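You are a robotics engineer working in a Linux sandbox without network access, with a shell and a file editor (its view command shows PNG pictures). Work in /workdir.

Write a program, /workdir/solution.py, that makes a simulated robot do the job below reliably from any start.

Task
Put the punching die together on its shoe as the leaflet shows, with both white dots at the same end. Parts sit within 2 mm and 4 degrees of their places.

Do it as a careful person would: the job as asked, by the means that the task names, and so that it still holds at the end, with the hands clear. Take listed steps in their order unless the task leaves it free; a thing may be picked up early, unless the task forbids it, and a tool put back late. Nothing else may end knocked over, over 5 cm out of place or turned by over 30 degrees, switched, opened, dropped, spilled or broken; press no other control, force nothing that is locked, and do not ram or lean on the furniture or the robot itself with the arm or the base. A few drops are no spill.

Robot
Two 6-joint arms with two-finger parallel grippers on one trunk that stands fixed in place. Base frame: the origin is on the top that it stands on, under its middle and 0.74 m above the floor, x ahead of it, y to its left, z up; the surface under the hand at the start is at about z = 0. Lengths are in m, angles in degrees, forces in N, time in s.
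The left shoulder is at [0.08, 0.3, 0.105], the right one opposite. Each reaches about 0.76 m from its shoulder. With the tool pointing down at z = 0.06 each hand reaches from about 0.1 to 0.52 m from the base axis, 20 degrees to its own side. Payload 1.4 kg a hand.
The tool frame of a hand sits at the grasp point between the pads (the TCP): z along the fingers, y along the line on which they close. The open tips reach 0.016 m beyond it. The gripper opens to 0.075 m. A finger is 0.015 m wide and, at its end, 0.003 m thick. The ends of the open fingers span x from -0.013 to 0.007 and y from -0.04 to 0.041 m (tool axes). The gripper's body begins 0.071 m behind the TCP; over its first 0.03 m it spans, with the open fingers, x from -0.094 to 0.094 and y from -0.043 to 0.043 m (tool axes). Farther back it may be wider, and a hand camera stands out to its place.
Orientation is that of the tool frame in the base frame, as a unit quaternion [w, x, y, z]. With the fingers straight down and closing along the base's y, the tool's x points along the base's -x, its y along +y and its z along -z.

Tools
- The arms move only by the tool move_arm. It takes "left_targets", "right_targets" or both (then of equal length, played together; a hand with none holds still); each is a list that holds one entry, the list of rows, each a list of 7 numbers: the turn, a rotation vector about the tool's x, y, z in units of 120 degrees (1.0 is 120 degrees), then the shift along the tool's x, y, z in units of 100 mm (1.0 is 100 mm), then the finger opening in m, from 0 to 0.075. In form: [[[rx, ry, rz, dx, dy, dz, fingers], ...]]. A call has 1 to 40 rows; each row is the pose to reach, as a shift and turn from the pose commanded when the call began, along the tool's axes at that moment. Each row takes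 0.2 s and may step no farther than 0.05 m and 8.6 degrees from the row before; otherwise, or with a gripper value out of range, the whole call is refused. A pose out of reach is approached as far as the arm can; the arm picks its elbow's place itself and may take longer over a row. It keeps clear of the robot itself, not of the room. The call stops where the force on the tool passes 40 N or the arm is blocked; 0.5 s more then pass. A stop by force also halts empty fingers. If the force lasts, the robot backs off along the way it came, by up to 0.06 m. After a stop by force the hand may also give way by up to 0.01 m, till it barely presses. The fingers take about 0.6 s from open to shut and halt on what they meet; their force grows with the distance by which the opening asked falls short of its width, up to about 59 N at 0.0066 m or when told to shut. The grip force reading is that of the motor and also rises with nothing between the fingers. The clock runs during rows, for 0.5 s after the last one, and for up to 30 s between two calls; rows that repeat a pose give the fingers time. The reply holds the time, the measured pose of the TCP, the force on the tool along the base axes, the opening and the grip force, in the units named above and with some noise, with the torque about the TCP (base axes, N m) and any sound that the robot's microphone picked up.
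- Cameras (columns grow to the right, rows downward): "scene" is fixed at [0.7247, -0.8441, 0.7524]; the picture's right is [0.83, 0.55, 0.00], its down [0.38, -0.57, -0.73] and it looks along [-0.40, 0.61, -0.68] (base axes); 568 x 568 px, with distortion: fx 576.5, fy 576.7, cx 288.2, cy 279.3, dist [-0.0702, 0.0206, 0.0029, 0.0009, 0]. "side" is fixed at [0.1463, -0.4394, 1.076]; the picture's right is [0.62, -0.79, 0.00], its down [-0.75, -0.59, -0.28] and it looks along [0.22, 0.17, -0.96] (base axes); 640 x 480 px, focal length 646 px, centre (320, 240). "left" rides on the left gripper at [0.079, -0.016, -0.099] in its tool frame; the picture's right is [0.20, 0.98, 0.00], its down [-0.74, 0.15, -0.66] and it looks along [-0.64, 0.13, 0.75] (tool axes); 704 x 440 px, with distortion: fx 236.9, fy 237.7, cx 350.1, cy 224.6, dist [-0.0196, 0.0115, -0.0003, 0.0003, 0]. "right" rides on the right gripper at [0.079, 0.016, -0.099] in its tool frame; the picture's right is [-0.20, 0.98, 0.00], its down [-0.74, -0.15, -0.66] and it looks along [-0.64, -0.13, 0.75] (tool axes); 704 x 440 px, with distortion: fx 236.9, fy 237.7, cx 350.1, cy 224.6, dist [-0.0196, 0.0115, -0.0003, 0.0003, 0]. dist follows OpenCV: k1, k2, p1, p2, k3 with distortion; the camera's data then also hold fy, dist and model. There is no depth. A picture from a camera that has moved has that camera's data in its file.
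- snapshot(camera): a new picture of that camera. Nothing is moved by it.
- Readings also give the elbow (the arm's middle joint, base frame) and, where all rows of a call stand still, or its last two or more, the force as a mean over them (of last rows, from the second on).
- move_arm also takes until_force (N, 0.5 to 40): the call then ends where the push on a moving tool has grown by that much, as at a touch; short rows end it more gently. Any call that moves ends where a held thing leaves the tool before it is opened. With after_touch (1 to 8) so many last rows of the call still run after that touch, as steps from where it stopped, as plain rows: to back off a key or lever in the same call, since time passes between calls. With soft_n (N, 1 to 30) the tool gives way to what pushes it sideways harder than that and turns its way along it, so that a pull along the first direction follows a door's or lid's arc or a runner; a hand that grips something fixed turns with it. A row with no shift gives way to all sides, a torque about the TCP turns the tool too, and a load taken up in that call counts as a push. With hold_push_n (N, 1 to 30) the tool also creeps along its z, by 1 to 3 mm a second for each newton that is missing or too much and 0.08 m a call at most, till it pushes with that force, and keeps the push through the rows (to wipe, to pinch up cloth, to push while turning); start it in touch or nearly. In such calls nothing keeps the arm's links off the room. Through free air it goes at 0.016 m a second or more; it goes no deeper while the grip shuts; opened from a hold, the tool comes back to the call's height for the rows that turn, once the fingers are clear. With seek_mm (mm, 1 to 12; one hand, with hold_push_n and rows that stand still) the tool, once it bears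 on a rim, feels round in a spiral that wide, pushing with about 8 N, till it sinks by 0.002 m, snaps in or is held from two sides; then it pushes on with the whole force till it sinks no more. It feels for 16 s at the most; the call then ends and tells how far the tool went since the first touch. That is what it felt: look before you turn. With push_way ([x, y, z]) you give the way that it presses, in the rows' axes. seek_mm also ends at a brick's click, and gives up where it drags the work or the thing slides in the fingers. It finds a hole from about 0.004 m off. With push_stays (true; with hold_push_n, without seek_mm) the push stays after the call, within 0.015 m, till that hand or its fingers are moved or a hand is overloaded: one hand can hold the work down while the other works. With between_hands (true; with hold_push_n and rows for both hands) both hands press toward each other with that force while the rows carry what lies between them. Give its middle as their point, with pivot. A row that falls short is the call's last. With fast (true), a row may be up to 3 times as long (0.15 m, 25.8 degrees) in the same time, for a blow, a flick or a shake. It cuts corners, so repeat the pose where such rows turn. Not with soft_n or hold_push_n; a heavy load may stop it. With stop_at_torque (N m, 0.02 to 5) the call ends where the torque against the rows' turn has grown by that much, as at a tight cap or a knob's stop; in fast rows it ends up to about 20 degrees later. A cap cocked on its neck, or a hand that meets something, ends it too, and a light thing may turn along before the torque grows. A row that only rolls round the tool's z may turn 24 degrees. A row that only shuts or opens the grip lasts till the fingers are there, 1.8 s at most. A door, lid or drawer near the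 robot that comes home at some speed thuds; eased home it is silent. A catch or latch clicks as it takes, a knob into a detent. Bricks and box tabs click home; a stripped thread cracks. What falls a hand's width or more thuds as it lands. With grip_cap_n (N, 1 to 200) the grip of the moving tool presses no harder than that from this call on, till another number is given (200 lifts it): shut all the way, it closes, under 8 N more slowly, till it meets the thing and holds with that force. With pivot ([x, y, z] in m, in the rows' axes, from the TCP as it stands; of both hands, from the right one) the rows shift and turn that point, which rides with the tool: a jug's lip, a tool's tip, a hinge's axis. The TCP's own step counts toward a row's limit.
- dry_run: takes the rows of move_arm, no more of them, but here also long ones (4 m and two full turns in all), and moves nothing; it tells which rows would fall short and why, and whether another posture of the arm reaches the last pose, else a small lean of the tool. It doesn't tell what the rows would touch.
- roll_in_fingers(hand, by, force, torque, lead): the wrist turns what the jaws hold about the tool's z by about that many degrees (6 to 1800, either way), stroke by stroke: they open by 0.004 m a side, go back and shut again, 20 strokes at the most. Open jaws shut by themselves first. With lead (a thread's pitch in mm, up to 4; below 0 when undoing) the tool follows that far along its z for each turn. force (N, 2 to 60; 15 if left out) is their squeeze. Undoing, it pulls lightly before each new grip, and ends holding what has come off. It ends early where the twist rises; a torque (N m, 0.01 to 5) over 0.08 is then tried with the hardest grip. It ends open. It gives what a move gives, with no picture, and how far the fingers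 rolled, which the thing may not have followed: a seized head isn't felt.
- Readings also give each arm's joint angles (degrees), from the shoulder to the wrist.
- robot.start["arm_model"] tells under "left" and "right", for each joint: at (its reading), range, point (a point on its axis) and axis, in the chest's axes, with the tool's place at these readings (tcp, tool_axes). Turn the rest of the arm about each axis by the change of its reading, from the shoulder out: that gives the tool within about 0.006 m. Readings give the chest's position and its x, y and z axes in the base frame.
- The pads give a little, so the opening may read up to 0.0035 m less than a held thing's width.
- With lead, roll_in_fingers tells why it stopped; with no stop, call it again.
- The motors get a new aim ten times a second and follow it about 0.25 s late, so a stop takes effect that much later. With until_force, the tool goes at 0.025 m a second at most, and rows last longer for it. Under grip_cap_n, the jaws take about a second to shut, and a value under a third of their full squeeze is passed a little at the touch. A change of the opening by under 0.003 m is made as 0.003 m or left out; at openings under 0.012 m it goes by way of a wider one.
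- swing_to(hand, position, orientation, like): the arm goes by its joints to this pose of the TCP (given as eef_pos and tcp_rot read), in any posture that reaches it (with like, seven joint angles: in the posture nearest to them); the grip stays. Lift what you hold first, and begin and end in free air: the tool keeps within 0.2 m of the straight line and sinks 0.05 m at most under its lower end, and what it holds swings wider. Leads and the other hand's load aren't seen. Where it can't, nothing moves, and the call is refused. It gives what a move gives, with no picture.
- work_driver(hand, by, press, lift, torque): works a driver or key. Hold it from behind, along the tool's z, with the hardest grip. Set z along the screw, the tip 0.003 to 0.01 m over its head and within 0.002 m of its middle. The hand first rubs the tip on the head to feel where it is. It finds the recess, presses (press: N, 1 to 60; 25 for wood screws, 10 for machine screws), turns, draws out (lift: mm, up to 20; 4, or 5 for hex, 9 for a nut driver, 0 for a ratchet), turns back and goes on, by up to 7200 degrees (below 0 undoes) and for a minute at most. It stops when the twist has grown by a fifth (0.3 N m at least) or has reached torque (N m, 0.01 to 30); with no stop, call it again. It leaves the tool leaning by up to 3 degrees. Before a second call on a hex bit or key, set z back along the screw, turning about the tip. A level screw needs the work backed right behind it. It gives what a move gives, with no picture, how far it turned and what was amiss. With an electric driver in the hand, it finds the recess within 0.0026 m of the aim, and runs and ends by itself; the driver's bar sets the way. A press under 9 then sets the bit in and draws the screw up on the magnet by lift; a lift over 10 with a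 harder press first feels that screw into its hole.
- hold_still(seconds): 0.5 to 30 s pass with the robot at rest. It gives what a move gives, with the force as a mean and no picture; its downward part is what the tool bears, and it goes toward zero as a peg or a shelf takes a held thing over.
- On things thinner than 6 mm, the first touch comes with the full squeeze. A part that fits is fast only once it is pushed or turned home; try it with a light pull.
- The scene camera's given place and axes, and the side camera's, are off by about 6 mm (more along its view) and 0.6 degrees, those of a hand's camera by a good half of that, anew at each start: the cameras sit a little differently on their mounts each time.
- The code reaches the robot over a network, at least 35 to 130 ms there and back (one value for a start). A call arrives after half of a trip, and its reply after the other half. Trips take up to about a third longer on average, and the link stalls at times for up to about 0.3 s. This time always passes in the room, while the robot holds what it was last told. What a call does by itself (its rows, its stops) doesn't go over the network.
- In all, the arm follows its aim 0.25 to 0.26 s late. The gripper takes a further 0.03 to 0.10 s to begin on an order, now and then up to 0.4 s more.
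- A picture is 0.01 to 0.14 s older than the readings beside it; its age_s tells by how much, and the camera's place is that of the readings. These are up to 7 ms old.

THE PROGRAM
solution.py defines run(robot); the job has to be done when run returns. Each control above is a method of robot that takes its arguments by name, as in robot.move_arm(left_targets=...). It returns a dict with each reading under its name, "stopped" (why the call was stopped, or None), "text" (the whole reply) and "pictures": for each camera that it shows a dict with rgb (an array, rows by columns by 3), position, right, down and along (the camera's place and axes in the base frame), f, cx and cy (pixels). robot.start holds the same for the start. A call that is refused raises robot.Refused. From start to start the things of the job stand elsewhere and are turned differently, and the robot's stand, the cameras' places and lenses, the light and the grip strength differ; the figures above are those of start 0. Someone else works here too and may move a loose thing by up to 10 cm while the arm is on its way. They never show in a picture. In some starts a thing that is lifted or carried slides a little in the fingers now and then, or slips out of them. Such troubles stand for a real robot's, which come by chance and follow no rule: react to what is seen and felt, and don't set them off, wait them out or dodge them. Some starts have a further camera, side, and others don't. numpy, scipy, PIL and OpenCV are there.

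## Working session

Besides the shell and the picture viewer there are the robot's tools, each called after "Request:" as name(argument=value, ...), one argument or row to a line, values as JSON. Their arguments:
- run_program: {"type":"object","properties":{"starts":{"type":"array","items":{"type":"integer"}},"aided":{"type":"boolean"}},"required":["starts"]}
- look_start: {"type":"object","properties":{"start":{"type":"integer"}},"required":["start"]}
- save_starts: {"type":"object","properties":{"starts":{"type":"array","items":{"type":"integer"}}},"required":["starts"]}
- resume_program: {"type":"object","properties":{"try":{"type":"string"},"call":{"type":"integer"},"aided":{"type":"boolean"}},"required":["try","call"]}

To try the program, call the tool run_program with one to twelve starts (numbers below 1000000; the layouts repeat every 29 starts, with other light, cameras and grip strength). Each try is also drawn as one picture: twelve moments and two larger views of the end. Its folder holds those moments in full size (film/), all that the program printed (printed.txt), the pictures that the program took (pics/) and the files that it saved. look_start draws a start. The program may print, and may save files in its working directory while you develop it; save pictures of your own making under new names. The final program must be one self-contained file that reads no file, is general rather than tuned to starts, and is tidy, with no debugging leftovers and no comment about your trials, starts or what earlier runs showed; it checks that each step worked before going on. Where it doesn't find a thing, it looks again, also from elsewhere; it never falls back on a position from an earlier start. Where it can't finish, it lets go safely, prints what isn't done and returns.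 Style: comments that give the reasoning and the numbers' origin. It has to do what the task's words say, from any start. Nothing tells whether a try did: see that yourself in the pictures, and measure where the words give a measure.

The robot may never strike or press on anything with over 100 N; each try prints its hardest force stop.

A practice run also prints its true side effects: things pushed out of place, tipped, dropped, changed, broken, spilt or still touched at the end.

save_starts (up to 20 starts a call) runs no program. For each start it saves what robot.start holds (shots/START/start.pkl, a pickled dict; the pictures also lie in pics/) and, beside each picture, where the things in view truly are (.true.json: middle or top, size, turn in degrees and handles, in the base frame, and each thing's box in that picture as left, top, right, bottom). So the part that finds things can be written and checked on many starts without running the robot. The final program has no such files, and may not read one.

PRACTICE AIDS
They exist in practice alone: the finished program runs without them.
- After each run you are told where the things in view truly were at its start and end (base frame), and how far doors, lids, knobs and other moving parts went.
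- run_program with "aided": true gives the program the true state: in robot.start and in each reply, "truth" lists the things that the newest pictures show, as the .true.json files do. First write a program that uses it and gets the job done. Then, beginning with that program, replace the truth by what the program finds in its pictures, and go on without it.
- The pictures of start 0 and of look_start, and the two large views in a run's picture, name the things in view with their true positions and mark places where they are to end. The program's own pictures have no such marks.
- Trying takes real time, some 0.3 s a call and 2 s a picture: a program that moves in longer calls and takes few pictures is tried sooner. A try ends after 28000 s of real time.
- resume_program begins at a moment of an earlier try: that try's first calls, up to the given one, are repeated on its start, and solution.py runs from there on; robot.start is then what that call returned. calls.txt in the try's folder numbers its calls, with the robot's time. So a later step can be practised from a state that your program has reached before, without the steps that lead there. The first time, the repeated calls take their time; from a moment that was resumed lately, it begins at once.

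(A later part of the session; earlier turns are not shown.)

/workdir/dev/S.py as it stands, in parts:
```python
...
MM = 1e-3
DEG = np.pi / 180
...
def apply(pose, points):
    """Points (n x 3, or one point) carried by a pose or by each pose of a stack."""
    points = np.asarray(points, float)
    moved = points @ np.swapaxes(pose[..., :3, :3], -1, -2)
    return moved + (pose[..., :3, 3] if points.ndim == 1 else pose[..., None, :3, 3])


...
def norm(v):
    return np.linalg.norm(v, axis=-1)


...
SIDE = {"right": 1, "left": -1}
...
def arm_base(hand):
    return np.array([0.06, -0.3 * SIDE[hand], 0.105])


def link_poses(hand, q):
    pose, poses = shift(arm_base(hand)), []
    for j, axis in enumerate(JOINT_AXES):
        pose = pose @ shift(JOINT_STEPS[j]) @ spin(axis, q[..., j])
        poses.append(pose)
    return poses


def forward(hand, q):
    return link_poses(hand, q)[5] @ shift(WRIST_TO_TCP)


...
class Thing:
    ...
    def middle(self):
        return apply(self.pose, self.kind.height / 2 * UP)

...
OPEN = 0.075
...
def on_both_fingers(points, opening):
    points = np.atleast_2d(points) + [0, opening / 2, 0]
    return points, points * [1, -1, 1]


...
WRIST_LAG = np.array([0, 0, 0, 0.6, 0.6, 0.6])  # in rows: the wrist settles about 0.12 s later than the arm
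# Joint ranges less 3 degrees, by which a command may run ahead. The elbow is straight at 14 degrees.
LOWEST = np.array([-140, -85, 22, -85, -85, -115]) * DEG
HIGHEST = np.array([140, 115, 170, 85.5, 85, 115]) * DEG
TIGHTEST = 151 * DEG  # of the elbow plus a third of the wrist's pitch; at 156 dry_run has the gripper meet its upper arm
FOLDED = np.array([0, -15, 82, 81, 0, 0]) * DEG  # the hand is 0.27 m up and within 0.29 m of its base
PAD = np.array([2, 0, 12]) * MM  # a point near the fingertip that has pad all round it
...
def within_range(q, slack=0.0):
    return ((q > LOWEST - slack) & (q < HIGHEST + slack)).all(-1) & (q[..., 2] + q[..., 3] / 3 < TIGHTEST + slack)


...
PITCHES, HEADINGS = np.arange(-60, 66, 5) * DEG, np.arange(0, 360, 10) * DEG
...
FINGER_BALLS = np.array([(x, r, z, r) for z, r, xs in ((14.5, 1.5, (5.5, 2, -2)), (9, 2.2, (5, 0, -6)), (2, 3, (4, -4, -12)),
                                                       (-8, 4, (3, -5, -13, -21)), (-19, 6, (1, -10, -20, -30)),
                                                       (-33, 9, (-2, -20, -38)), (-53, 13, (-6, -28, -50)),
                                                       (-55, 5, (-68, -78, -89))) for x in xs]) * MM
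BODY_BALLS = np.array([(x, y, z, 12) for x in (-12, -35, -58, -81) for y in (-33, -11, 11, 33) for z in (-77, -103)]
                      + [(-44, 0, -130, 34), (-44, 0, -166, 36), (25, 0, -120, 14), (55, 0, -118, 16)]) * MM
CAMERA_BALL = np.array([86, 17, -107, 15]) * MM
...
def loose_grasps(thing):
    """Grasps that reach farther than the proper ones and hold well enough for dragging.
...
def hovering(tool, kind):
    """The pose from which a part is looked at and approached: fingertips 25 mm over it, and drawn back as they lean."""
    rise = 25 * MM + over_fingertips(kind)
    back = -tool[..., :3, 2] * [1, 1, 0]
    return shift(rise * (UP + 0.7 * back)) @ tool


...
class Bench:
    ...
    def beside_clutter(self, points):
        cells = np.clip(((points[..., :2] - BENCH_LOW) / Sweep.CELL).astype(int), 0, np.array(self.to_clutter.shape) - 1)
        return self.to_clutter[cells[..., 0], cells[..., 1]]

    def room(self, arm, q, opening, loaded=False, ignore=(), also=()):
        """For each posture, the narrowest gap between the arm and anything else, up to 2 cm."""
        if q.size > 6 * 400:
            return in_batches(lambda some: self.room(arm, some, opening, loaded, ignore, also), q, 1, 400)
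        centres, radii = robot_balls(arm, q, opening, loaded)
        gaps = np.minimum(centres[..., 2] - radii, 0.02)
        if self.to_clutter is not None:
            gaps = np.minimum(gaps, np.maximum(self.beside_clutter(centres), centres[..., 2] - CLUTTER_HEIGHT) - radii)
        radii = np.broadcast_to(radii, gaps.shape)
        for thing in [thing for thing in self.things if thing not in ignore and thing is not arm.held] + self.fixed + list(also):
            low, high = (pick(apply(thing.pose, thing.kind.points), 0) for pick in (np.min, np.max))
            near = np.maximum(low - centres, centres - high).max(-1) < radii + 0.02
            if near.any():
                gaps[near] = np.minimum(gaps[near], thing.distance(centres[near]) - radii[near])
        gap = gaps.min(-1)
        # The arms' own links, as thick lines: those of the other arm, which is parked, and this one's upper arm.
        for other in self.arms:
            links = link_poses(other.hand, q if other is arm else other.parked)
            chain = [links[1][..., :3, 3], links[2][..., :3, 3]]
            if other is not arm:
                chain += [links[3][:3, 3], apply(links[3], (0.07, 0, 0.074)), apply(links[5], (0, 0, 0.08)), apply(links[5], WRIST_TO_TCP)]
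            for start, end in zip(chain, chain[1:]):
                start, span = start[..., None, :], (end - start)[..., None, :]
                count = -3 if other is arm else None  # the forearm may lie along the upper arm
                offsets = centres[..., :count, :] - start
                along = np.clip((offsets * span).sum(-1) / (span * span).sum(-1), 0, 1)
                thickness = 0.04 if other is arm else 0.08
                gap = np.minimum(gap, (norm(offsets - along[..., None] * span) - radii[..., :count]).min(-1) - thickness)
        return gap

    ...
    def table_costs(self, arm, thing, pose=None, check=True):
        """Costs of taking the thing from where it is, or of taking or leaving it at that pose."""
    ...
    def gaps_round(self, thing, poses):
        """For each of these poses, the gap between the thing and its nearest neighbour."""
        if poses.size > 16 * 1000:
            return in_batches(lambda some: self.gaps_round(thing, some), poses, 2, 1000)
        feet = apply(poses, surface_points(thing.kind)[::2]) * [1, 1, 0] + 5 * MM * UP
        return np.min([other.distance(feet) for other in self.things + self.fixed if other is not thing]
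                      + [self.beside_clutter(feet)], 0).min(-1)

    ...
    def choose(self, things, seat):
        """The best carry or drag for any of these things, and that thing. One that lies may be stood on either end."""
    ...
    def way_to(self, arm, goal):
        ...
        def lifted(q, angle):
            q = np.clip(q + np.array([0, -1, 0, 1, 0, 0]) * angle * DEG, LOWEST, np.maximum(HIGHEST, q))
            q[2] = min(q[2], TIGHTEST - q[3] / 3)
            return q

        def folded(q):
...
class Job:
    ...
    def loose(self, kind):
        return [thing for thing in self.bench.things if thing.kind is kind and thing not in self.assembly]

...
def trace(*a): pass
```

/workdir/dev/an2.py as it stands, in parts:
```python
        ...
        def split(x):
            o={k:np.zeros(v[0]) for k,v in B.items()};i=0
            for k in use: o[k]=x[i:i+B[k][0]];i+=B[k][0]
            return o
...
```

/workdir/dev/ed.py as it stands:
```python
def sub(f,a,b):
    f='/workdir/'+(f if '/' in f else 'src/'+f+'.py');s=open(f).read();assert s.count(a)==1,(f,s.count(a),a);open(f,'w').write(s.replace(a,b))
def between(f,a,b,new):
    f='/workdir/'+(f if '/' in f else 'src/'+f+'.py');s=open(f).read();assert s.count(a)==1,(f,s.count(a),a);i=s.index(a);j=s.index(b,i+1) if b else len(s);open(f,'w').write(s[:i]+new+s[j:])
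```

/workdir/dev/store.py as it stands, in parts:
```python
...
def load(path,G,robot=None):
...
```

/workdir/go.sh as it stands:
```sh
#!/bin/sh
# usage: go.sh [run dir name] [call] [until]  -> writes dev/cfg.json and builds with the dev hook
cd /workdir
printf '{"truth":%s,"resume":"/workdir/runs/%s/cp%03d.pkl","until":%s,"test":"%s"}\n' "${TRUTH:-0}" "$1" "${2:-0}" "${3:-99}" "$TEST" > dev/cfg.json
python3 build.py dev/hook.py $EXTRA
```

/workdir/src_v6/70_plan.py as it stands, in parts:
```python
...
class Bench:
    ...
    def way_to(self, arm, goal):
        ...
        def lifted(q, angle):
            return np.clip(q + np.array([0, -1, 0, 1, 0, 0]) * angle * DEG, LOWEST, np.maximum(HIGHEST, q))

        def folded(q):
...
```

```bash
cd /workdir/dev && cat > f1.py <<'E'
import pickle,re
from S import *
res=pickle.load(open('../runs/030_start0/probe.pkl','rb'))
res=[r for r in res if 'body' in r[2]];print(len(res),res[0][3][:200])
q=np.array([r[1] for r in res]);hand=np.array([SIDE[r[0]] for r in res])
def gaps(q,balls):
    links=link_poses('right',q*DEG);T=forward('right',q*DEG);c=apply(T,balls[:,:3])
    a=links[1][:,None,:3,3];span=links[2][:,None,:3,3]-a;off=c-a;al=np.clip((off*span).sum(-1)/(span*span).sum(-1),0,1)
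    g=norm(off-al[...,None]*span)-balls[:,3]
    return g,al
fing=[np.c_[c,FINGER_BALLS[:,3]] for c in on_both_fingers(FINGER_BALLS[:,:3],OPEN)]
balls=np.vstack(fing+[BODY_BALLS])
g,al=gaps(q,balls);i=g.argmin(1)
print(np.percentile(g.min(1)/MM,[0,10,50,90,100]))
for k in np.argsort(q[:,3])[::3]: print(res[k][0][0],q[k,2:].round(1),'f %.0f'%(q[k,2]+q[k,3]/3),'gap %.0f'%(g[k].min()/MM),(balls[i[k]]/MM).round(),al[k,i[k]].round(2))
E
python3 f1.py
```

```text
103 right hand would fall short: row 35, 36, 37, 38, 39, 40 (row 35: the arm would meet the robot's body; short by 0.004 m and 1.0 degrees; no clear posture reaches the last pose from here; it does with t
[35.38363195 43.12806443 54.51155964 76.87750599 82.77892103]
l [162.9  21.1  28.2  26.4] f 170 gap 75 [  55.    0. -118.   16.] 0.0
l [159.6  23.8 -10.7  -4.5] f 168 gap 55 [  55.    0. -118.   16.] 0.0
r [162.4  25.4  29.9  18.4] f 171 gap 56 [  55.    0. -118.   16.] 0.0
l [157.5  28.   15.4  23.6] f 167 gap 65 [  55.    0. -118.   16.] 0.0
l [151.1  31.2  32.7   2.7] f 161 gap 63 [  55.    0. -118.   16.] 0.0
r [155.   32.8  39.8 -21.6] f 166 gap 65 [  55.    0. -118.   16.] 0.0
l [169.1  39.8 -20.7  58.1] f 182 gap 40 [ -44.    0. -166.   36.] 0.0
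r [166.2  42.   -6.3  29.8] f 180 gap 38 [  25.    0. -120.   14.] 0.0
r [142.9  43.2  -7.4   2.7] f 157 gap 69 [  55.    0. -118.   16.] 0.0
r [147.2  46.    0.  -29.2] f 163 gap 70 [  55.    0. -118.   16.] 0.0
l [161.9  47.   34.  -26.4] f 178 gap 47 [  25.    0. -120.   14.] 0.0
r [139.4  48.2   0.   -0. ] f 155 gap 75 [  55.    0. -118.   16.] 0.03
l [159.6  51.   35.9 -66.2] f 177 gap 57 [ -35.   33. -103.   12.] 0.0
l [156.8  51.8   0.   45.7] f 174 gap 46 [ -12.  -33. -103.   12.] 0.0
l [157.   54.5  -5.2  69. ] f 175 gap 47 [ -12.  -33. -103.   12.] 0.0
l [144.9  56.6 -44.4  17.4] f 164 gap 73 [  55.    0. -118.   16.] 0.19
l [135.5  57.1   0.   11. ] f 155 gap 79 [  55.    0. -118.   16.] 0.13
r [135.1  58.8  20.7   7. ] f 155 gap 74 [  55.    0. -118.   16.] 0.14
r [140.6  60.8   0.  -29.4] f 161 gap 75 [  55.    0. -118.   16.] 0.11
l [146.5  62.9  19.3 -21.3] f 167 gap 53 [ -6.  50. -53.  13.] 0.0
r [143.1  64.1 -10.  -58.4] f 164 gap 52 [ -6.  50. -53.  13.] 0.0
l [144.9  65.   28.9  77.1] f 167 gap 54 [ -6. -50. -53.  13.] 0.0
l [144.2  66.2   2.3 -30.4] f 166 gap 47 [ -6.  50. -53.  13.] 0.0
r [138.   68.2  -5.5   5.7] f 161 gap 52 [  55.    0. -118.   16.] 0.22
l [141.1  71.  -24.2 -71.7] f 165 gap 47 [ -6.  50. -53.  13.] 0.0
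r [133.9  71.8   5.4 -13.5] f 158 gap 68 [  55.    0. -118.   16.] 0.27
l [143.8  73.4 -10.6 -27.9] f 168 gap 42 [  55.    0. -118.   16.] 0.19
r [135.8  75.1   0.  -23. ] f 161 gap 56 [  1.  43. -19.   6.] 0.0
r [134.5  76.3  28.1  26.9] f 160 gap 56 [  55.    0. -118.   16.] 0.24
l [133.9  77.    0.   19.7] f 160 gap 59 [  3. -41.  -8.   4.] 0.0
r [136.6  79.4   0.  -77.6] f 163 gap 43 [-20.  46. -33.   9.] 0.0
l [136.2  79.8   0.  -79.6] f 163 gap 44 [-20.  46. -33.   9.] 0.0
l [129.7  81.3  38.3  39.7] f 157 gap 70 [  55.    0. -118.   16.] 0.24
r [129.6  82.6   0.  -28.9] f 157 gap 47 [ 5. 40.  9.  2.] 0.0
l [130.1  83.7   0.  -20.3] f 158 gap 46 [ 5. 40.  9.  2.] 0.0
```

```bash
cd /workdir/dev && cat >> f1.py <<'E'
print('--- with camera')
G=np.array([gaps(q[k:k+1],np.vstack([balls,CAMERA_BALL*[1,hand[k],1,1]]))[0][0] for k in range(len(q))])
cam=G[:,-1];rest=G[:,:-1].min(1)
print(np.percentile(G.min(1)/MM,[0,5,25,50,75,95,100]).round())
print('camera nearest',np.sort(cam[cam<rest]/MM).round());print('other nearest',np.sort(rest[cam>=rest]/MM).round())
for qq in ([10,-26,135,77,2,-15],[88,-41,151,30,27,28],[88,-47,151,36,27,28],[0,-20,110,80,0,0],[16,-24,136,50,0,-2]):
    print(qq,(gaps(np.array([qq],float),np.vstack([balls,CAMERA_BALL*[1,-1,1,1]]))[0].min()/MM).round())
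E
python3 f1.py | sed -n '/--- with/,$p'
```

```text
--- with camera
[30. 34. 43. 47. 50. 56. 83.]
camera nearest [30. 31. 32. 33. 33. 34. 36. 36. 36. 39. 40. 41. 41. 42. 42. 43. 43. 44.
 44. 44. 44. 44. 44. 44. 45. 45. 45. 46. 46. 46. 47. 47. 47. 47. 48. 48.
 48. 48. 48. 49. 52. 52. 53. 56. 56.]
other nearest [35. 36. 38. 39. 40. 40. 41. 41. 42. 42. 43. 43. 44. 44. 45. 45. 46. 46.
 46. 46. 46. 47. 47. 47. 47. 47. 47. 47. 47. 48. 48. 48. 48. 49. 50. 50.
 50. 50. 52. 52. 52. 52. 53. 53. 54. 54. 54. 55. 55. 55. 56. 56. 56. 57.
 67. 67. 75. 83.]
[10, -26, 135, 77, 2, -15] 53.0
[88, -41, 151, 30, 27, 28] 67.0
[88, -47, 151, 36, 27, 28] 48.0
[0, -20, 110, 80, 0, 0] 86.0
[16, -24, 136, 50, 0, -2] 59.0
```

```bash
cd /workdir/dev && cat >> f1.py <<'E'
print('=== out')
for k in np.flatnonzero(G.min(1)>0.0535): print(res[k][0][0],q[k,2:].round(),(G[k].min()/MM).round(),re.findall(r'short by [^;)]*',res[k][3])[0])
E
python3 f1.py | sed -n '/=== out/,$p'
```

```text
=== out
l [163.  21.  28.  26.] 75.0 short by 0.004 m and 0.0 degrees
l [158.  28.  15.  24.] 56.0 short by 0.003 m and 0.0 degrees
r [148.  59. -10.  32.] 55.0 short by 0.003 m and 1.0 degrees
r [162.  25.  30.  18.] 56.0 short by 0.003 m and 0.0 degrees
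r [162.  30.  43.  25.] 54.0 short by 0.003 m and 0.0 degrees
r [161.  23.   0.   7.] 56.0 short by 0.003 m and 0.0 degrees
l [166.  22.  20. -31.] 67.0 short by 0.003 m and 0.0 degrees
l [155.  58.  31. -57.] 55.0 short by 0.003 m and 1.0 degrees
l [160.  24. -11.  -4.] 55.0 short by 0.003 m and 0.0 degrees
l [159.  25.   0.  16.] 56.0 short by 0.004 m and 0.0 degrees
r [163.  26.   0. -48.] 83.0 short by 0.003 m and 0.0 degrees
l [163.  41.   0. -44.] 56.0 short by 0.003 m and 0.0 degrees
l [163.  27.  -8. -32.] 67.0 short by 0.004 m and 0.0 degrees
l [145.  65.  29.  77.] 54.0 short by 0.003 m and 0.0 degrees
l [159.  25.  -2.  -5.] 54.0 short by 0.003 m and 0.0 degrees
l [160.  51.  36. -66.] 57.0 short by 0.003 m and 0.0 degrees
```

```bash
cd /workdir && cat > dev/x2.py <<'E'
from ed import *
sub('40_arm','''TIGHTEST = 151 * DEG  # of the elbow plus a third of the wrist's pitch; at 156 dry_run has the gripper meet its upper arm
''','')
sub('40_arm','''.all(-1) & (q[..., 2] + q[..., 3] / 3 < TIGHTEST + slack)''','''.all(-1)''')
sub('40_arm','''The elbow is straight at 14 degrees.
''','''The elbow is straight at 14 degrees,
# and from 160 on the robot may refuse to fold it.
''')
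sub('40_arm','''HIGHEST = np.array([140, 115, 170,''','''HIGHEST = np.array([140, 115, 154,''')
sub('70_plan','''            q = np.clip(q + np.array([0, -1, 0, 1, 0, 0]) * angle * DEG, LOWEST, np.maximum(HIGHEST, q))
            q[2] = min(q[2], TIGHTEST - q[3] / 3)
            return q
''','''            return np.clip(q + np.array([0, -1, 0, 1, 0, 0]) * angle * DEG, LOWEST, np.maximum(HIGHEST, q))
''')
sub('70_plan','''                thickness = 0.04 if other is arm else 0.08
''','''                thickness = 0.053 if other is arm else 0.08  # dry_run refuses gaps to the upper arm's axis under about 0.05
''')
E
cd dev && python3 x2.py && cd .. && ./go.sh none 0 && cd dev && (python3 p1.py 16 11 21 8 > /tmp/a.txt & python3 p1.py 5 10 9 25 > /tmp/b.txt; wait); cat /tmp/a.txt /tmp/b.txt | cut -c1-200; grep -h "punch" ../runs/023_start306/trace.txt | grep PLAN; cat ../lay.py | head -30
```

```text
16 23s  SB:l10 LB:l5 P:l10 P:l10 C:l15+8 C:r20+8 SP:l5 RS:l10 YS:l10 SP:l10 LP:l-20 TP:r10>l10
11 26s  SB:r10 LB:drag(r c11.9 pitch62 roll26 skew-0 x-0 mv[-90.   0.] 0)r45>r10 P:r15 P:r10 C:r15+8 C:r15+8 SP:l5>r10 RS:r20 YS:r10 SP:r10 LP:r5 TP:r30
21 42s  SB:r10 LB:r10 P:r10 P:r15 C:r15+8 C:drag(r c8.9 pitch50 roll8 skew0 x0 mv[-30. -30.] -25)r45>r15+8 SP:r20 RS:r20 YS:r10 SP:r10 LP:r10 TP:r25
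8 14s  SB:l10 LB:l10 P:l10 P:l10 C:l15+8 C:l15+8 SP:l5 RS:l10 YS:l10 SP:l10 LP:l10 TP:l15
5 22s  SB:l10 LB:l10 P:l25 P:l20 C:l10+12 C:l15+8 SP:drag(l c6.6 pitch40 roll0 skew-30 x0 mv[0. 0.] -25)l30 RS:l10 YS:l10 SP:l10 LP:l10 TP:l20
10 14s  SB:l15 LB:l10 P:l10 P:l10 C:l15+8 C:l15+8 SP:l5 RS:r20 YS:l10 SP:l5 LP:l-5 TP:l25
9 20s  SB:r10 LB:r45>r10 P:r10 P:r20 C:r15+8 C:r20+8 SP:l5>r25 RS:r40>r10 YS:r10 SP:r15 LP:r15 TP:r20
25 22s  SB:r10 LB:r55>r10 P:r10 P:r15 C:r30 C:r15+8 SP:l10>r10 RS:r20 YS:r10 SP:r-10 LP:r10 TP:r15
362 PLAN small punch -25 at [0.231 0.394] left cost 0.0 pitch 10 drop 0  t 923
390 PLAN large punch 25 at [0.135 0.290] left cost 1.8 pitch -10 drop 0  t 1010
from tr import truth
import numpy as np, cv2, pickle
S=420
def draw(s):
    im=np.full((int(1.05*S),int(1.5*S),3),255,np.uint8)
    def P(x,y): return (int((0.75-y)*S),int((0.95-x)*S))
    for sy in (1,-1):
        cv2.circle(im,P(0.06,0.3*sy),8,(0,0,0),-1)
        cv2.circle(im,P(0.06,0.3*sy),int(.5*S),(200,200,200),1)
        cv2.circle(im,P(0.06,0.3*sy),int(.6*S),(220,220,255),1)
        cv2.circle(im,P(0.06,0.3*sy),int(.15*S),(200,200,200),1)
    cv2.circle(im,P(0,0),int(.05*S),(0,0,0),1)
    col={'die shoe':(40,40,40),'guide pillar':(0,160,0),'large die button':(128,128,128),'small die button':(128,128,128),'large punch':(0,0,0),'small punch':(0,0,0),'leaflet':(200,0,200),'red die spring':(0,0,255),'yellow die spring':(0,200,220),'spacer collar':(0,100,200),'stripper plate':(255,0,0),'top plate':(150,150,150)}
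    for t in truth(s):
        c=np.array(t['centre'][:2]);a=np.radians(t['yaw']);u=np.array([np.cos(a),np.sin(a)]);v=np.array([-u[1],u[0]])
        L,W=t['size'][:2]
        k=col.get(t['name'],(0,200,200))
        if L==W: cv2.circle(im,P(*c),int(L/2*S),k,-1)
        else:
            cv2.polylines(im,[np.array([P(*(c+i*u*L/2+j*v*W/2)) for i,j in((1,1),(1,-1),(-1,-1),(-1,1))])],True,k,2)
            cv2.circle(im,P(*(c+u*L*.4)),3,k,-1)
    d=pickle.load(open(f'shots/{s}/start.pkl','rb'))
    for h in('left','right'): cv2.drawMarker(im,P(*d[h+'_eef_pos'][:2]),(0,0,255))
    cv2.putText(im,str(s),(5,25),0,0.8,(0,0,0),2)
    cv2.rectangle(im,(0,0),(im.shape[1]-1,im.shape[0]-1),(0,0,0))
    return im
for k in (0,15):
    ims=[draw(min(s,28)) for s in range(k,k+15)]
    cv2.imwrite(f'v/lay{k}.png',np.vstack([np.hstack(ims[i*3:i*3+3]) for i in range(5)]))
for s in range(29):
```

```bash
cd /workdir && ls runs/026_start383/cp19* runs/026_start386/cp34* runs/026_start393/cp47* runs/026_start383/look19* runs/026_start386/look3[34]*; cat dev/lk2.py | head -30; cat dev/q5.py
```

```text
runs/026_start383/cp197.pkl
runs/026_start383/look191.pkl
runs/026_start383/look192.pkl
runs/026_start383/look195.pkl
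runs/026_start383/look197.pkl
runs/026_start386/cp343.pkl
runs/026_start386/cp345.pkl
runs/026_start386/look333.pkl
runs/026_start386/look336.pkl
runs/026_start386/look337.pkl
runs/026_start386/look341.pkl
runs/026_start386/look343.pkl
runs/026_start386/look345.pkl
runs/026_start393/cp477.pkl
from lk import *
# usage: lk2.py RUN:n RUN:n .. [plain] [big]
a=[x.split(':') for x in sys.argv[1:] if ':' in x];h=(150,130) if 'big' in sys.argv else (110,95);z=1.5 if 'big' in sys.argv else 2
ims=[draw(*get(r if '_' in r else glob.glob('/workdir/runs/*_start'+r)[-1].split('/')[-1],int(n))[:2],zoom=z,half=h,edges='plain' not in sys.argv) for r,n in a]
k=3
if len(ims)>k: ims+=[ims[0]*0]*(-len(ims)%k)
cv2.imwrite('/workdir/v/a.png',np.vstack([np.hstack(ims[i:i+k]) for i in range(0,len(ims),k)])[...,::-1])
# lying parts: how often is there a plan?
from p1 import *
rng=np.random.default_rng(int(sys.argv[1]))
res=collections.defaultdict(list)
for l in rng.choice(29,int(sys.argv[2]),replace=False):
  for i in eval(sys.argv[3]):
    B=bench_for(l);shoe=[t for t in B.things if t.kind is SHOE]
    if not shoe: break
    seats=[Seat(shoe[0],*s) for s in STEPS];done=[]
    for s in seats[:i]:
        c=[t for t in B.things if t.kind is s.kind and t not in done]
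        if c: c[0].pose=s.pose;done.append(c[0])
    c=[t for t in B.things if t.kind is seats[i].kind and t not in done]
    if not c: continue
    t=c[0];p0=t.pose[:2,3].copy()
    for k in range(50):
        xy=p0+rng.normal(0,.03+.03*(t.kind is PILLAR),2);pose=standing(*xy,rng.uniform(0,6.28))@t.kind.lying
        pts=apply(pose,surface_points(t.kind))
        if min(o.distance(pts).min() for o in B.things+B.fixed if o is not t)>0.002: break
    t.pose=pose;o='';t0=time.time();gap=B.gaps_round(t,pose);r=min(norm(t.middle[:2]-arm_base(h)[:2]) for h in SIDE)
    for k in range(5):
        p,_=B.choose([t],seats[i])
        if not np.isfinite(p.cost): o+='FAIL';break
        if isinstance(p,Drag):
            T=t.pose@p.taken;pad=apply(T,PAD);ax=t.pose[:3,2];sk=np.arcsin(ax@T[:3,1])*np.sign(np.cross(ax,T[:3,1])[2]) if t.fallen else 0
            t.pose=shift(-3*MM*UP)@p.moves[-1]@shift(pad)@spin(2,sk)@shift(-pad)@t.pose;o+='D';continue
        o+=p.arm.hand[0]+'%d'%round(PITCHES[p.index[1]]/DEG)
        if p.spot is None: break
        t.pose=p.spot;o+='>'
    print(l,t.kind.name,o,'r%.2f g%.0f %.0fs'%(r,gap/MM,time.time()-t0),flush=True)
for k,v in res.items(): print(k,*v)
```

```bash
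cd /workdir/dev && cat > m1.py <<'E'
# map of the bench in a checkpoint, with the lying thing
import sys,S,store
from S import *
ims=[]
for f in sys.argv[1:]:
    job=store.load('/workdir/runs/'+f+'.pkl',vars(S));B=job.bench
    seat=next(s for s in job.seats if not s.thing);t=[t for t in job.loose(seat.kind) if t.fallen][0];c=t.middle[:2];K=800
    im=np.full((400,400,3),255,np.uint8);P=lambda p:np.c_[200-(p[:,1]-c[1])*K,200-(p[:,0]-c[0])*K].astype(np.int32)
    g=np.stack(np.meshgrid(c[0]+(200-np.arange(400))/K,c[1]+(200-np.arange(400))/K,indexing='ij'),-1)
    im[B.beside_clutter(g)<=0]=(200,200,255)
    for o in B.things+B.fixed:
        for s in o.kind.solids: cv2.polylines(im,[cv2.convexHull(P(apply(o.pose,s.points)))],True,(0,0,255) if o is t else (90,90,90),1)
    ims.append(im)
    print(f,t.middle.round(3),'r',[round(norm(c-arm_base(h)[:2]),3) for h in SIDE],'gap',B.gaps_round(t,t.pose).round(3))
    tk=[B.table_costs(a,t) for a in B.arms];print(' taking',[(int(np.isfinite(x).sum()),sorted(set((PITCHES[np.nonzero(np.isfinite(x))[0]]/DEG).round()))) for x in tk])
    tools,costs,turns,op=loose_grasps(t);print(' loose',[int(np.isfinite(B.costs(a,[tools,hovering(tools,t.kind)],op)).sum()) for a in B.arms],'reach only',[int(np.isfinite(B.costs(a,[tools,hovering(tools,t.kind)],op,check=False)).sum()) for a in B.arms])
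    cc,_=B.choose([t],seat);print(' ',type(cc).__name__,cc.cost)
cv2.imwrite('/workdir/v/a.png',np.hstack(ims))
E
python3 m1.py 026_start383/cp197 026_start386/cp345 026_start393/cp477
```

```text
026_start383/cp197 [0.402 0.08  0.004] r [np.float64(0.511), np.float64(0.407)] gap 0.004
 taking [(0, []), (0, [])]
 loose [0, 0] reach only [1, 59]
  Carry inf
026_start386/cp345 [ 0.331 -0.01   0.008] r [np.float64(0.397), np.float64(0.412)] gap -0.002
 taking [(0, []), (0, [])]
 loose [0, 0] reach only [69, 61]
  Carry inf
026_start393/cp477 [0.157 0.271 0.007] r [np.float64(0.58), np.float64(0.101)] gap 0.038
 taking [(0, []), (0, [])]
 loose [0, 0] reach only [23, 43]
  Carry inf
```

View /workdir/v/a.png

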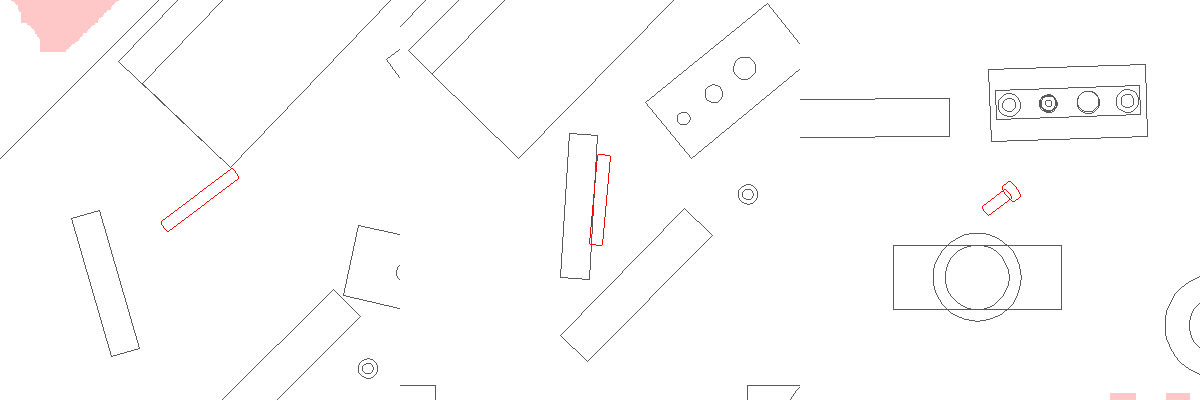

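```bash
cd /workdir && sed -n 95,224p src/65_find.py; sed -n 75,115p src/30_parts.py
```

```text
    @staticmethod
    def peaks(score, count, apart):
        score = score.copy()
        for _ in range(count):
            cell = np.unravel_index(score.argmax(), score.shape)
            if score[cell] < 0.1:
                return
            yield cell
            cv2.circle(score, (int(cell[1]), int(cell[0])), int(apart), 0, -1)

    def round_guesses(self, kind, foot, free):
        radius = norm(np.moveaxis(np.indices((25, 25)), 0, -1) - 12) * self.CELL
        bore = norm(kind.rims[0][0, :2]) if kind.rims else -1
        top = (radius > bore) & (radius < kind.radius - 0.5 * MM)
        around = (radius > kind.radius + 3 * MM) & (radius < kind.radius + 9 * MM)
        score = cv2.filter2D(self.share(TINTS[kind], foot + kind.height), -1, top / top.sum() - around / around.sum()) * free
        return [(standing(*self.spot(cell), z=foot), score[cell]) for cell in self.peaks(score, 5, 8)]

    def flat_guesses(self, layers, free, turn):
        """layers: (share, low corner, high corner, width of a border that lacks the tint), in the kind's frame."""
        offsets = (np.moveaxis(np.indices((125, 125)), 0, -1) - 62) * 2 * self.CELL
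        yaws = np.arange(0, turn, 5 * DEG)
        scores = np.zeros((len(yaws),) + free[::2, ::2].shape, np.float32)
        for share, low, high, border in layers:
            share = cv2.blur(share, (3, 3))[::2, ::2]
            for score, yaw in zip(scores, yaws):
                local = offsets @ spin(2, yaw)[:2, :2]
                outside = np.maximum(low - local, local - high).max(-1)
                on, beside = outside < 0, (outside > 2 * MM) & (outside < border)
                score += cv2.filter2D(share, -1, on / on.sum() - beside / beside.sum()) / len(layers)
        best = scores.max(0) * free[::2, ::2]
        return [(standing(*self.spot(np.multiply(cell, 2)), yaws[scores[:, cell[0], cell[1]].argmax()]), best[cell])
                for cell in self.peaks(best, 3, 6)]

    def free(self, kind, others, floor):
        """The cells in which a thing could rest at that height: clear of the others, and over one if off the bench."""
        cells = self.spot(np.moveaxis(np.indices(self.shape)[:, ::2, ::2], 0, -1))
        over, under = (np.dstack([cells, np.full(cells.shape[:2], floor + z * MM)]) for z in (5, -3))
        free = np.full(cells.shape[:2], True) if floor < 0.01 else np.any([other.distance(under) < 0 for other in others], 0)
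        for other in others:
            if {kind, other.kind} != {PILLAR, RACK}:
                free &= other.distance(over) > 4 * MM
        return cv2.resize(free.astype(np.float32), self.shape[::-1], interpolation=cv2.INTER_NEAREST)

    def guesses(self, kind, others, floor):
        free = self.free(kind, others, floor)
        if kind.round:
            return self.round_guesses(kind, floor, free)
        if kind is RACK:
            # It hardly differs from the bench in colour, but the pillars stand in its first two holes.
            pillars = [other.pose[:2, 3] for other in others if other.kind is PILLAR]
            first = RACK.rims[0].mean(0)[0]
            return [(standing(*a, np.arctan2(*(b - a)[::-1])) @ shift(-first), 0.5) for a, b in itertools.permutations(pillars, 2)]
        if kind is LEAFLET:
            # A level cut through the sloping sheet is a strip, and the higher the farther back.
            front, back = LEAFLET_FACE[0], LEAFLET_FACE[2]
            cuts = [front + (back - front) * z / back[2] for z in (0.0, 0.07, 0.14)]
            return self.flat_guesses([(self.share(TINTS[kind], z), np.array([-0.21, y]), np.array([0.21, y + 0.025]), 0.025)
                                      for _, y, z in cuts], free, 2 * np.pi)
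        plate = kind.solids[0]
        layer = self.share(TINTS[kind], floor + plate.high[2]), plate.low[:2], plate.high[:2], 0.014
        return [(shift(floor * UP) @ pose, score) for pose, score in self.flat_guesses([layer], free, np.pi)]

    def standing_things(self, kind, others, floor):
        """Things of that kind which the pictures may show upright at that height, each with its score."""
        for pose, colour in self.guesses(kind, others, floor):
            thing = Thing(kind, pose)
            views = clear_views(self.pictures, thing, others, 5)
            reaches = (10, 6, 4, 2.5) if kind is LEAFLET else (5, 3, 1.5)
            fit = Fit([thing], views, spread_of(4 if kind.round else 8, yaw_deg=0 if kind.round else 3), others, reaches=reaches)
            thing.pose = fit.move @ thing.pose
            if kind in DOTS:
                if dot_contrast(thing, views[:3]) < 0:
                    thing.pose = thing.pose @ spin(2, np.pi)
                fit = Fit([thing], views, spread_of(3, yaw_deg=2), others, reaches=(3, 1.5))
                thing.pose = fit.move @ thing.pose
            yield score_of(fit, colour), thing

    def lying_things(self, kind, others, floor):
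        """Likewise for a round part that has fallen over. Its colour (a punch's: its head's) tells the way it lies only if it is long."""
        head = kind.solids[0]
        corner = np.array([max((head.z1 - head.z0) / 2, 0.8 * head.r), 0.8 * head.r])
        lying = shift(-apply(kind.lying, head.centre)[0]) @ kind.lying
        layer = self.share(TINTS[kind], floor + head.r), -corner, corner, 0.014
        for pose, colour in self.flat_guesses([layer], self.free(None, others, floor), np.pi):
            pose = shift(floor * UP) @ pose
            thing = Thing(kind, pose @ lying)
            views = clear_views(self.pictures, thing, others, 4)
            if views:
                turns = np.array([-4, 0, 4] if kind is PILLAR else range(0, 360, 20)) * DEG
                thing.pose = best_fit(thing, pose @ spin(2, turns) @ lying, views[0], spread_of(5, yaw_deg=6), others, pose, search=8)[1]
                # It may rest on something, which takes a fit in height and slope as well.
                fits = [Fit([thing], views, spread, others, shift(thing.middle), reaches=(7, 4, 2.5, 1.5))
                        for spread in (spread_of(3, 0, 4), spread_of(4, 4, 4, 5))]
                fit = fits[int(fits[1].support > fits[0].support + 0.08)]
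                thing.pose = fit.move @ thing.pose
                yield score_of(fit, colour), thing

    def find(self, kinds, others):
        """One upright thing for each entry of kinds, as far as they are found. Large ones first: they hide small ones."""
        things = []
        large = [[kind] * kinds.count(kind) for kind in (LEAFLET, SHOE, STRIPPER, TOP_PLATE, PILLAR, RACK)]
        for group in large + [[kind for kind in kinds if kind.round and kind is not PILLAR]]:
            found = [one for kind in dict.fromkeys(group)
                     for one in self.standing_things(kind, others + things, PILLAR_IN_RACK * (kind is PILLAR))]
            for score, thing in sorted(found, key=lambda one: -one[0]):
                taken = any(other.kind.round and norm(other.pose[:2, 3] - thing.pose[:2, 3]) < 0.018 for other in others + things)
                # The leaflet's print breaks up its colour, but nothing else is like it.
                if score > SURE / (2 if thing.kind is LEAFLET else 1) and thing.kind in group and not (taken and thing.kind.round):
                    group.remove(thing.kind)
                    things.append(thing)
                    if thing.kind is LEAFLET:
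                        others = others + [Thing(EASEL, thing.pose)]
        return things

    def anyhow(self, kind, others):
        """All things of a kind that the pictures may show: upright or fallen, on the bench or on something flat."""
        floors = [0.0] + [PILLAR_IN_RACK] * (kind is PILLAR)
        floors += [other.pose[2, 3] + other.kind.solids[0].high[2] for other in others
                   if other.kind in (SHOE, RACK, STRIPPER, TOP_PLATE) and kind is not SHOE]
        for floor in floors:
            if self.free(kind, others, floor).any():
                found = list(self.standing_things(kind, others, floor))
                if kind.round and floor != PILLAR_IN_RACK:
                    found += self.lying_things(kind, others, floor)
                for score, thing in found:
                    core = apply(thing.pose, np.array([solid.centre for solid in kind.solids]))
                    if all(other.distance(core).min() > 2 * MM for other in others):
                        yield score, thing
    def ground(self):
        """A level frame on the bench under its middle."""
        return shift(self.middle * [1, 1, 0])

    @property
    def directed(self):
        """Whether it matters how it is turned on the bench."""
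        return self.fallen or not self.kind.round

    def distance(self, points):
        local = apply(inverse(self.pose), points)
        return np.min([solid.distance(local) for solid in self.kind.solids], 0)

    def hides(self, eye, points, grow):
        back = inverse(self.pose)
        eye, points = apply(back, eye), apply(back, points)
        return np.any([solid.hides(eye, points, grow) for solid in self.kind.solids], 0)


# ---------------------------------------------------------------------------
# The gripper, in its tool frame, as measured in pictures of it (mm).
# ---------------------------------------------------------------------------

OPEN = 0.075
# A finger's corners: x, distance outward from its pad, z.
FINGER = np.array([(7, 0, 16), (7, 3, 16), (-3, 0, 16), (-3, 3, 16), (7, 8, -8), (-26, 0, -8), (7, 26, -48),
                   (-62, 0, -50), (-62, 26, -50), (7, 0, -68), (7, 26, -68), (-62, 0, -68), (-62, 26, -68)]) * MM
FINGERTIP = np.array([6, 1.5, 15.5]) * MM
GRIPPER_BODY = Box(0.086, 0.09, -0.115, -0.062, x=-0.044)


def on_both_fingers(points, opening):
    points = np.atleast_2d(points) + [0, opening / 2, 0]
    return points, points * [1, -1, 1]


@functools.lru_cache(maxsize=None)
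def gripper_shape(opening):
    return Kind("gripper", [GRIPPER_BODY] + [Solid(corners) for corners in on_both_fingers(FINGER, opening)])
```

```bash
cd /workdir && for s in 383; do awk '$1<=140' runs/026_start$s/trace.txt | grep "press\|proud\|PLAN\|truth\|TROUB" | sed 's/lag.*//' | cut -c1-110; done; echo; for d in runs/025_* runs/026_*; do echo $d $(grep -h "note proud" $d/trace.txt | head -3 | awk '{print $4}') "|" $(grep -h "truth.*button" $d/trace.txt | sed 's/.*button \[[^,]*,[^,]*, \([^]]*\)\].*/\1/' | tr '\n' ' '); done
```

```text
44 PLAN small button -25 at [0.568 -0.362] right cost 0.7 pitch 15 drop 0  t 126
60  press 14 z20.1 F [-1 -0 8] 
61  press 14 z19.2 F [4 1 9] 
62  press 18 z19.2 F [3 1 11] 
63  press 22 z18.4 F [3 1 12] 
64  press 26 z17.3 F [2 0 12] 
65  press 26 z15.7 F [2 0 13] 
66  press 26 z14.1 F [2 0 13] 
67  press 26 z12.6 F [1 -0 13] 
68  press 26 z11.5 F [2 0 13] 
69  press 26 z10.3 F [1 1 13] 
70  press 26 z10.0 F [2 1 19] 
71  press 30 z9.5 F [-0 0 20] 
72  press 34 z8.6 F [1 1 22] 
73  press 38 z7.9 F [-2 2 25] 
74  press 42 z8.2 F [3 1 32] 
75  press 46 z8.3 F [-1 0 35] 
76  press 23 z6.3 F [0 0 22] 
77  press -1 z29.2 F [2 1 11] 
78  press -1 z29.8 F [-4 -1 -2] 
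81   note proud 1.3 lean 0.1 support 0.77
83   note proud 0.9 lean 0.0 support 0.82
83 PLAN large button 25 at [0.474 -0.137] right cost 0.2 pitch 10 drop 0  t 227
100  press 14 z21.5 F [2 1 9] 
101  press 14 z21.0 F [-4 -1 7] 
102  press 18 z20.9 F [-2 -1 9] 
103  press 22 z20.3 F [-0 1 13] 
104  press 26 z18.8 F [-2 0 13] 
105  press 26 z17.5 F [-0 1 15] 
106  press 26 z15.4 F [-1 2 15] 
107  press 26 z14.0 F [-0 1 15] 
108  press 26 z13.1 F [-0 2 15] 
109  press 30 z10.6 F [-1 0 14] 
110  press 30 z9.9 F [-1 0 20] 
111  press 34 z9.3 F [-1 0 24] 
112  press 38 z8.1 F [1 1 26] 
113  press 38 z6.9 F [0 0 26] 
114  press 38 z6.5 F [-1 -0 30] 
115  press 42 z6.9 F [1 1 34] 
116  press 21 z6.3 F [-1 0 25] 
117  press -1 z29.3 F [-3 -1 7] 
118  press -1 z29.8 F [-5 -2 -3] 
121   note proud 0.5 lean 0.3 support 0.85
121 PLAN pillar -74 at [0.135 0.035] right cost 0.0 pitch 10 drop 0  t 313
132 TROUBLE the held thing left the tool (test) | width 15.0 tool [142 40 139]
139  press -1 z100.8 F [-1 -5 -5] 
140  press -1 z100.8 F [-2 -6 -5] 

runs/025_start353 -0.3 -0.2 -0.2 |
runs/025_start355 -0.4 -0.4 0.0 |
runs/025_start362 0.6 1.6 1.5 |
runs/025_start363 -0.6 -0.4 -1.0 |
runs/025_start368 -0.2 -0.3 -0.6 |
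runs/025_start370 -0.4 -0.2 0.3 |
runs/025_start371 -0.2 -0.2 0.1 |
runs/025_start372 0.4 -0.2 -0.0 |
runs/025_start375 -0.5 1.4 1.0 |
runs/025_start376 -0.8 -0.4 -0.8 |
runs/026_start379 0.1 -0.5 -0.5 |
runs/026_start380 -0.7 -0.6 |
runs/026_start383 1.3 0.9 0.5 |
runs/026_start385 0.6 1.1 -0.4 |
runs/026_start386 0.2 -0.4 16.7 |
runs/026_start387 0.3 1.9 2.0 |
runs/026_start389 0.5 -0.5 1.0 |
runs/026_start393 -0.4 -0.3 -0.1 |
```

```bash
cd /workdir && for s in 025_start375 026_start387 025_start362; do echo == $s; n=$(grep -n "note proud 1\.[3-9]" runs/$s/trace.txt | head -1 | cut -d: -f1); tail -n +$((n-12)) runs/$s/trace.txt | grep "press\|proud\|PLAN\|TROUB\|STOP" | sed 's/lag.*//' | cut -c1-60 | head -22 | tr '\n' ';' | sed 's/  */ /g'; echo; done; grep -h "held off" runs/02[56]_*/trace.txt | head -0; python3 - <<'E'
import glob,re
# height at which the buttons ended up in the fingers vs the end of the press
for f in sorted(glob.glob('/workdir/runs/02[56]_*/trace.txt')):
    o=[];on=False
    for l in open(f):
        if 'PLAN' in l: on='button' in l and 'relay' not in l;F=[];h=None
        if on and 'held off' in l: h=re.findall(r'\[(.*?)\]',l)[1].split()[2]
        if on and ' press ' in l: F.append(int(re.findall(r'F \[(.*?)\]',l)[0].split()[2]))
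        if on and 'note proud' in l and F: o.append('h%s F%d p%s'%(h,max(F),l.split()[3]));F=[]
    print(f[14:26],*o,sep=' | ')
E
```

```text
== 025_start375
126 press 26 z7.4 F [1 1 20] ;127 press 30 z6.7 F [-1 0 22] ;128 press 34 z4.7 F [-1 0 23] ;129 press 34 z3.4 F [-0 1 25] ;130 press 34 z3.2 F [1 2 30] ;131 press 17 z5.5 F [-3 -1 23] ;132 press -1 z30.4 F [-5 -3 5] ;133 press -1 z31.3 F [3 2 1] ;136 note proud 1.4 lean 0.3 support 0.79;138 note proud 1.0 lean 0.1 support 0.81;138 PLAN pillar -74 at [0.102 0.071] right cost 0.0 pitch 10;158 press -1 z80.8 F [-2 -1 -2] ;159 press -1 z80.8 F [-2 -1 -3] ;163 note proud -1.0 lean 0.3 support 0.51;163 PLAN pillar 74 at [0.142 0.030] right cost 0.1 pitch 10 ;183 press -1 z81.9 F [1 1 -2] ;184 press -1 z81.9 F [3 2 -1] ;188 note proud -0.5 lean 0.1 support 0.56;188 PLAN collar -74 at [0.551 -0.300] right cost 1.2 pitch 1;210 press -1 z41.1 F [-2 -1 1] ;211 press -1 z41.6 F [-3 -1 -1] ;214 note proud 0.7 lean 0.1 support 0.68;
== 026_start387
107 press 30 z9.8 F [1 -1 23] ;108 press 34 z9.2 F [1 -1 24] ;109 press 38 z7.8 F [-1 -0 25] ;110 press 38 z7.0 F [-1 0 28] ;111 press 42 z7.5 F [2 -2 33] ;112 press 21 z6.9 F [-0 -0 24] ;113 press -1 z28.9 F [-2 1 4] ;114 press -1 z29.4 F [-3 2 -6] ;117 note proud 1.9 lean 0.3 support 0.75;119 note proud 2.0 lean 0.3 support 0.76;123 press 14 z36.9 F [1 -0 12] ;124 press 14 z36.9 F [0 -1 13] ;125 press 18 z36.9 F [1 -1 14] ;126 press 22 z36.4 F [-1 -1 14] ;127 press 26 z36.5 F [-1 -1 20] ;128 press 30 z36.7 F [-2 -0 23] ;129 press 34 z36.0 F [-0 -0 25] ;130 press 38 z34.1 F [-0 0 27] ;131 press 38 z33.7 F [1 -0 31] ;132 press 42 z33.8 F [1 -1 37] ;133 press 21 z32.1 F [-0 1 26] ;134 press -1 z36.9 F [-3 2 12] ;
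== 025_start362
188 press 42 z12.6 F [-4 1 30] ;189 press 42 z8.9 F [-4 -0 27] ;190 press 42 z6.0 F [-4 -1 28] ;191 press 42 z4.4 F [-5 0 30] ;192 press 42 z3.9 F [-4 0 32] ;193 press 21 z5.9 F [-3 0 26] ;194 press -1 z29.1 F [-8 4 -2] ;195 press -1 z29.6 F [-6 3 -5] ;198 note proud 1.6 lean 0.1 support 0.76;200 note proud 1.5 lean 0.2 support 0.75;204 press 14 z35.9 F [-2 1 9] ;205 press 14 z35.9 F [4 -2 12] ;206 press 18 z36.2 F [-4 3 10] ;207 press 22 z36.0 F [-4 2 13] ;208 press 26 z35.9 F [-3 2 18] ;209 press 30 z35.6 F [-3 -0 23] ;210 press 34 z34.9 F [-3 -1 26] ;211 press 38 z33.3 F [-3 -1 26] ;212 press 38 z31.8 F [-3 -1 27] ;213 press 38 z31.0 F [-3 -1 29] ;214 press 19 z33.0 F [-2 -1 25] ;215 press -1 z37.6 F [2 -1 5] ;
025_start353 | h-0.4 F28 p-0.3 | h0.6 F26 p-0.2
025_start355 | h-0.5 F31 p-0.4 | h-0.9 F28 p-0.4
025_start362 | h0.9 F28 p0.6 | h1.3 F32 p1.6 | h1.3 F29 p-0.6
025_start363 | h0.3 F31 p-0.6 | h0.9 F33 p-0.4
025_start368 | h1.4 F27 p-0.2 | h-1.4 F24 p-0.3
025_start370 | h-0.2 F27 p-0.4 | h0.6 F26 p-0.2
025_start371 | h1.2 F29 p-0.2 | h-0.1 F31 p-0.2
025_start372 | h1.2 F28 p0.4 | h-0.4 F24 p-0.2
025_start375 | h-1.8 F29 p-0.5 | h1.0 F30 p1.4
025_start376 | h0.8 F30 p-0.8 | h0.0 F22 p-0.4
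026_start379 | h1.3 F31 p0.1 | h-1.4 F32 p-0.5
026_start380 | h-0.1 F33 p-0.7 | h0.2 F30 p-0.6
026_start383 | h2.4 F35 p1.3 | h1.5 F34 p0.5
026_start385 | h0.9 F31 p0.6 | h1.5 F32 p1.1
026_start386 | h0.9 F28 p0.2 | h-0.3 F26 p-0.4
026_start387 | h2.1 F30 p0.3 | h1.9 F33 p1.9 | h1.9 F37 p-0.5
026_start389 | h1.1 F30 p0.5 | h0.1 F30 p-0.5
026_start393 | h0.4 F35 p-0.4 | h0.8 F33 p-0.3
```

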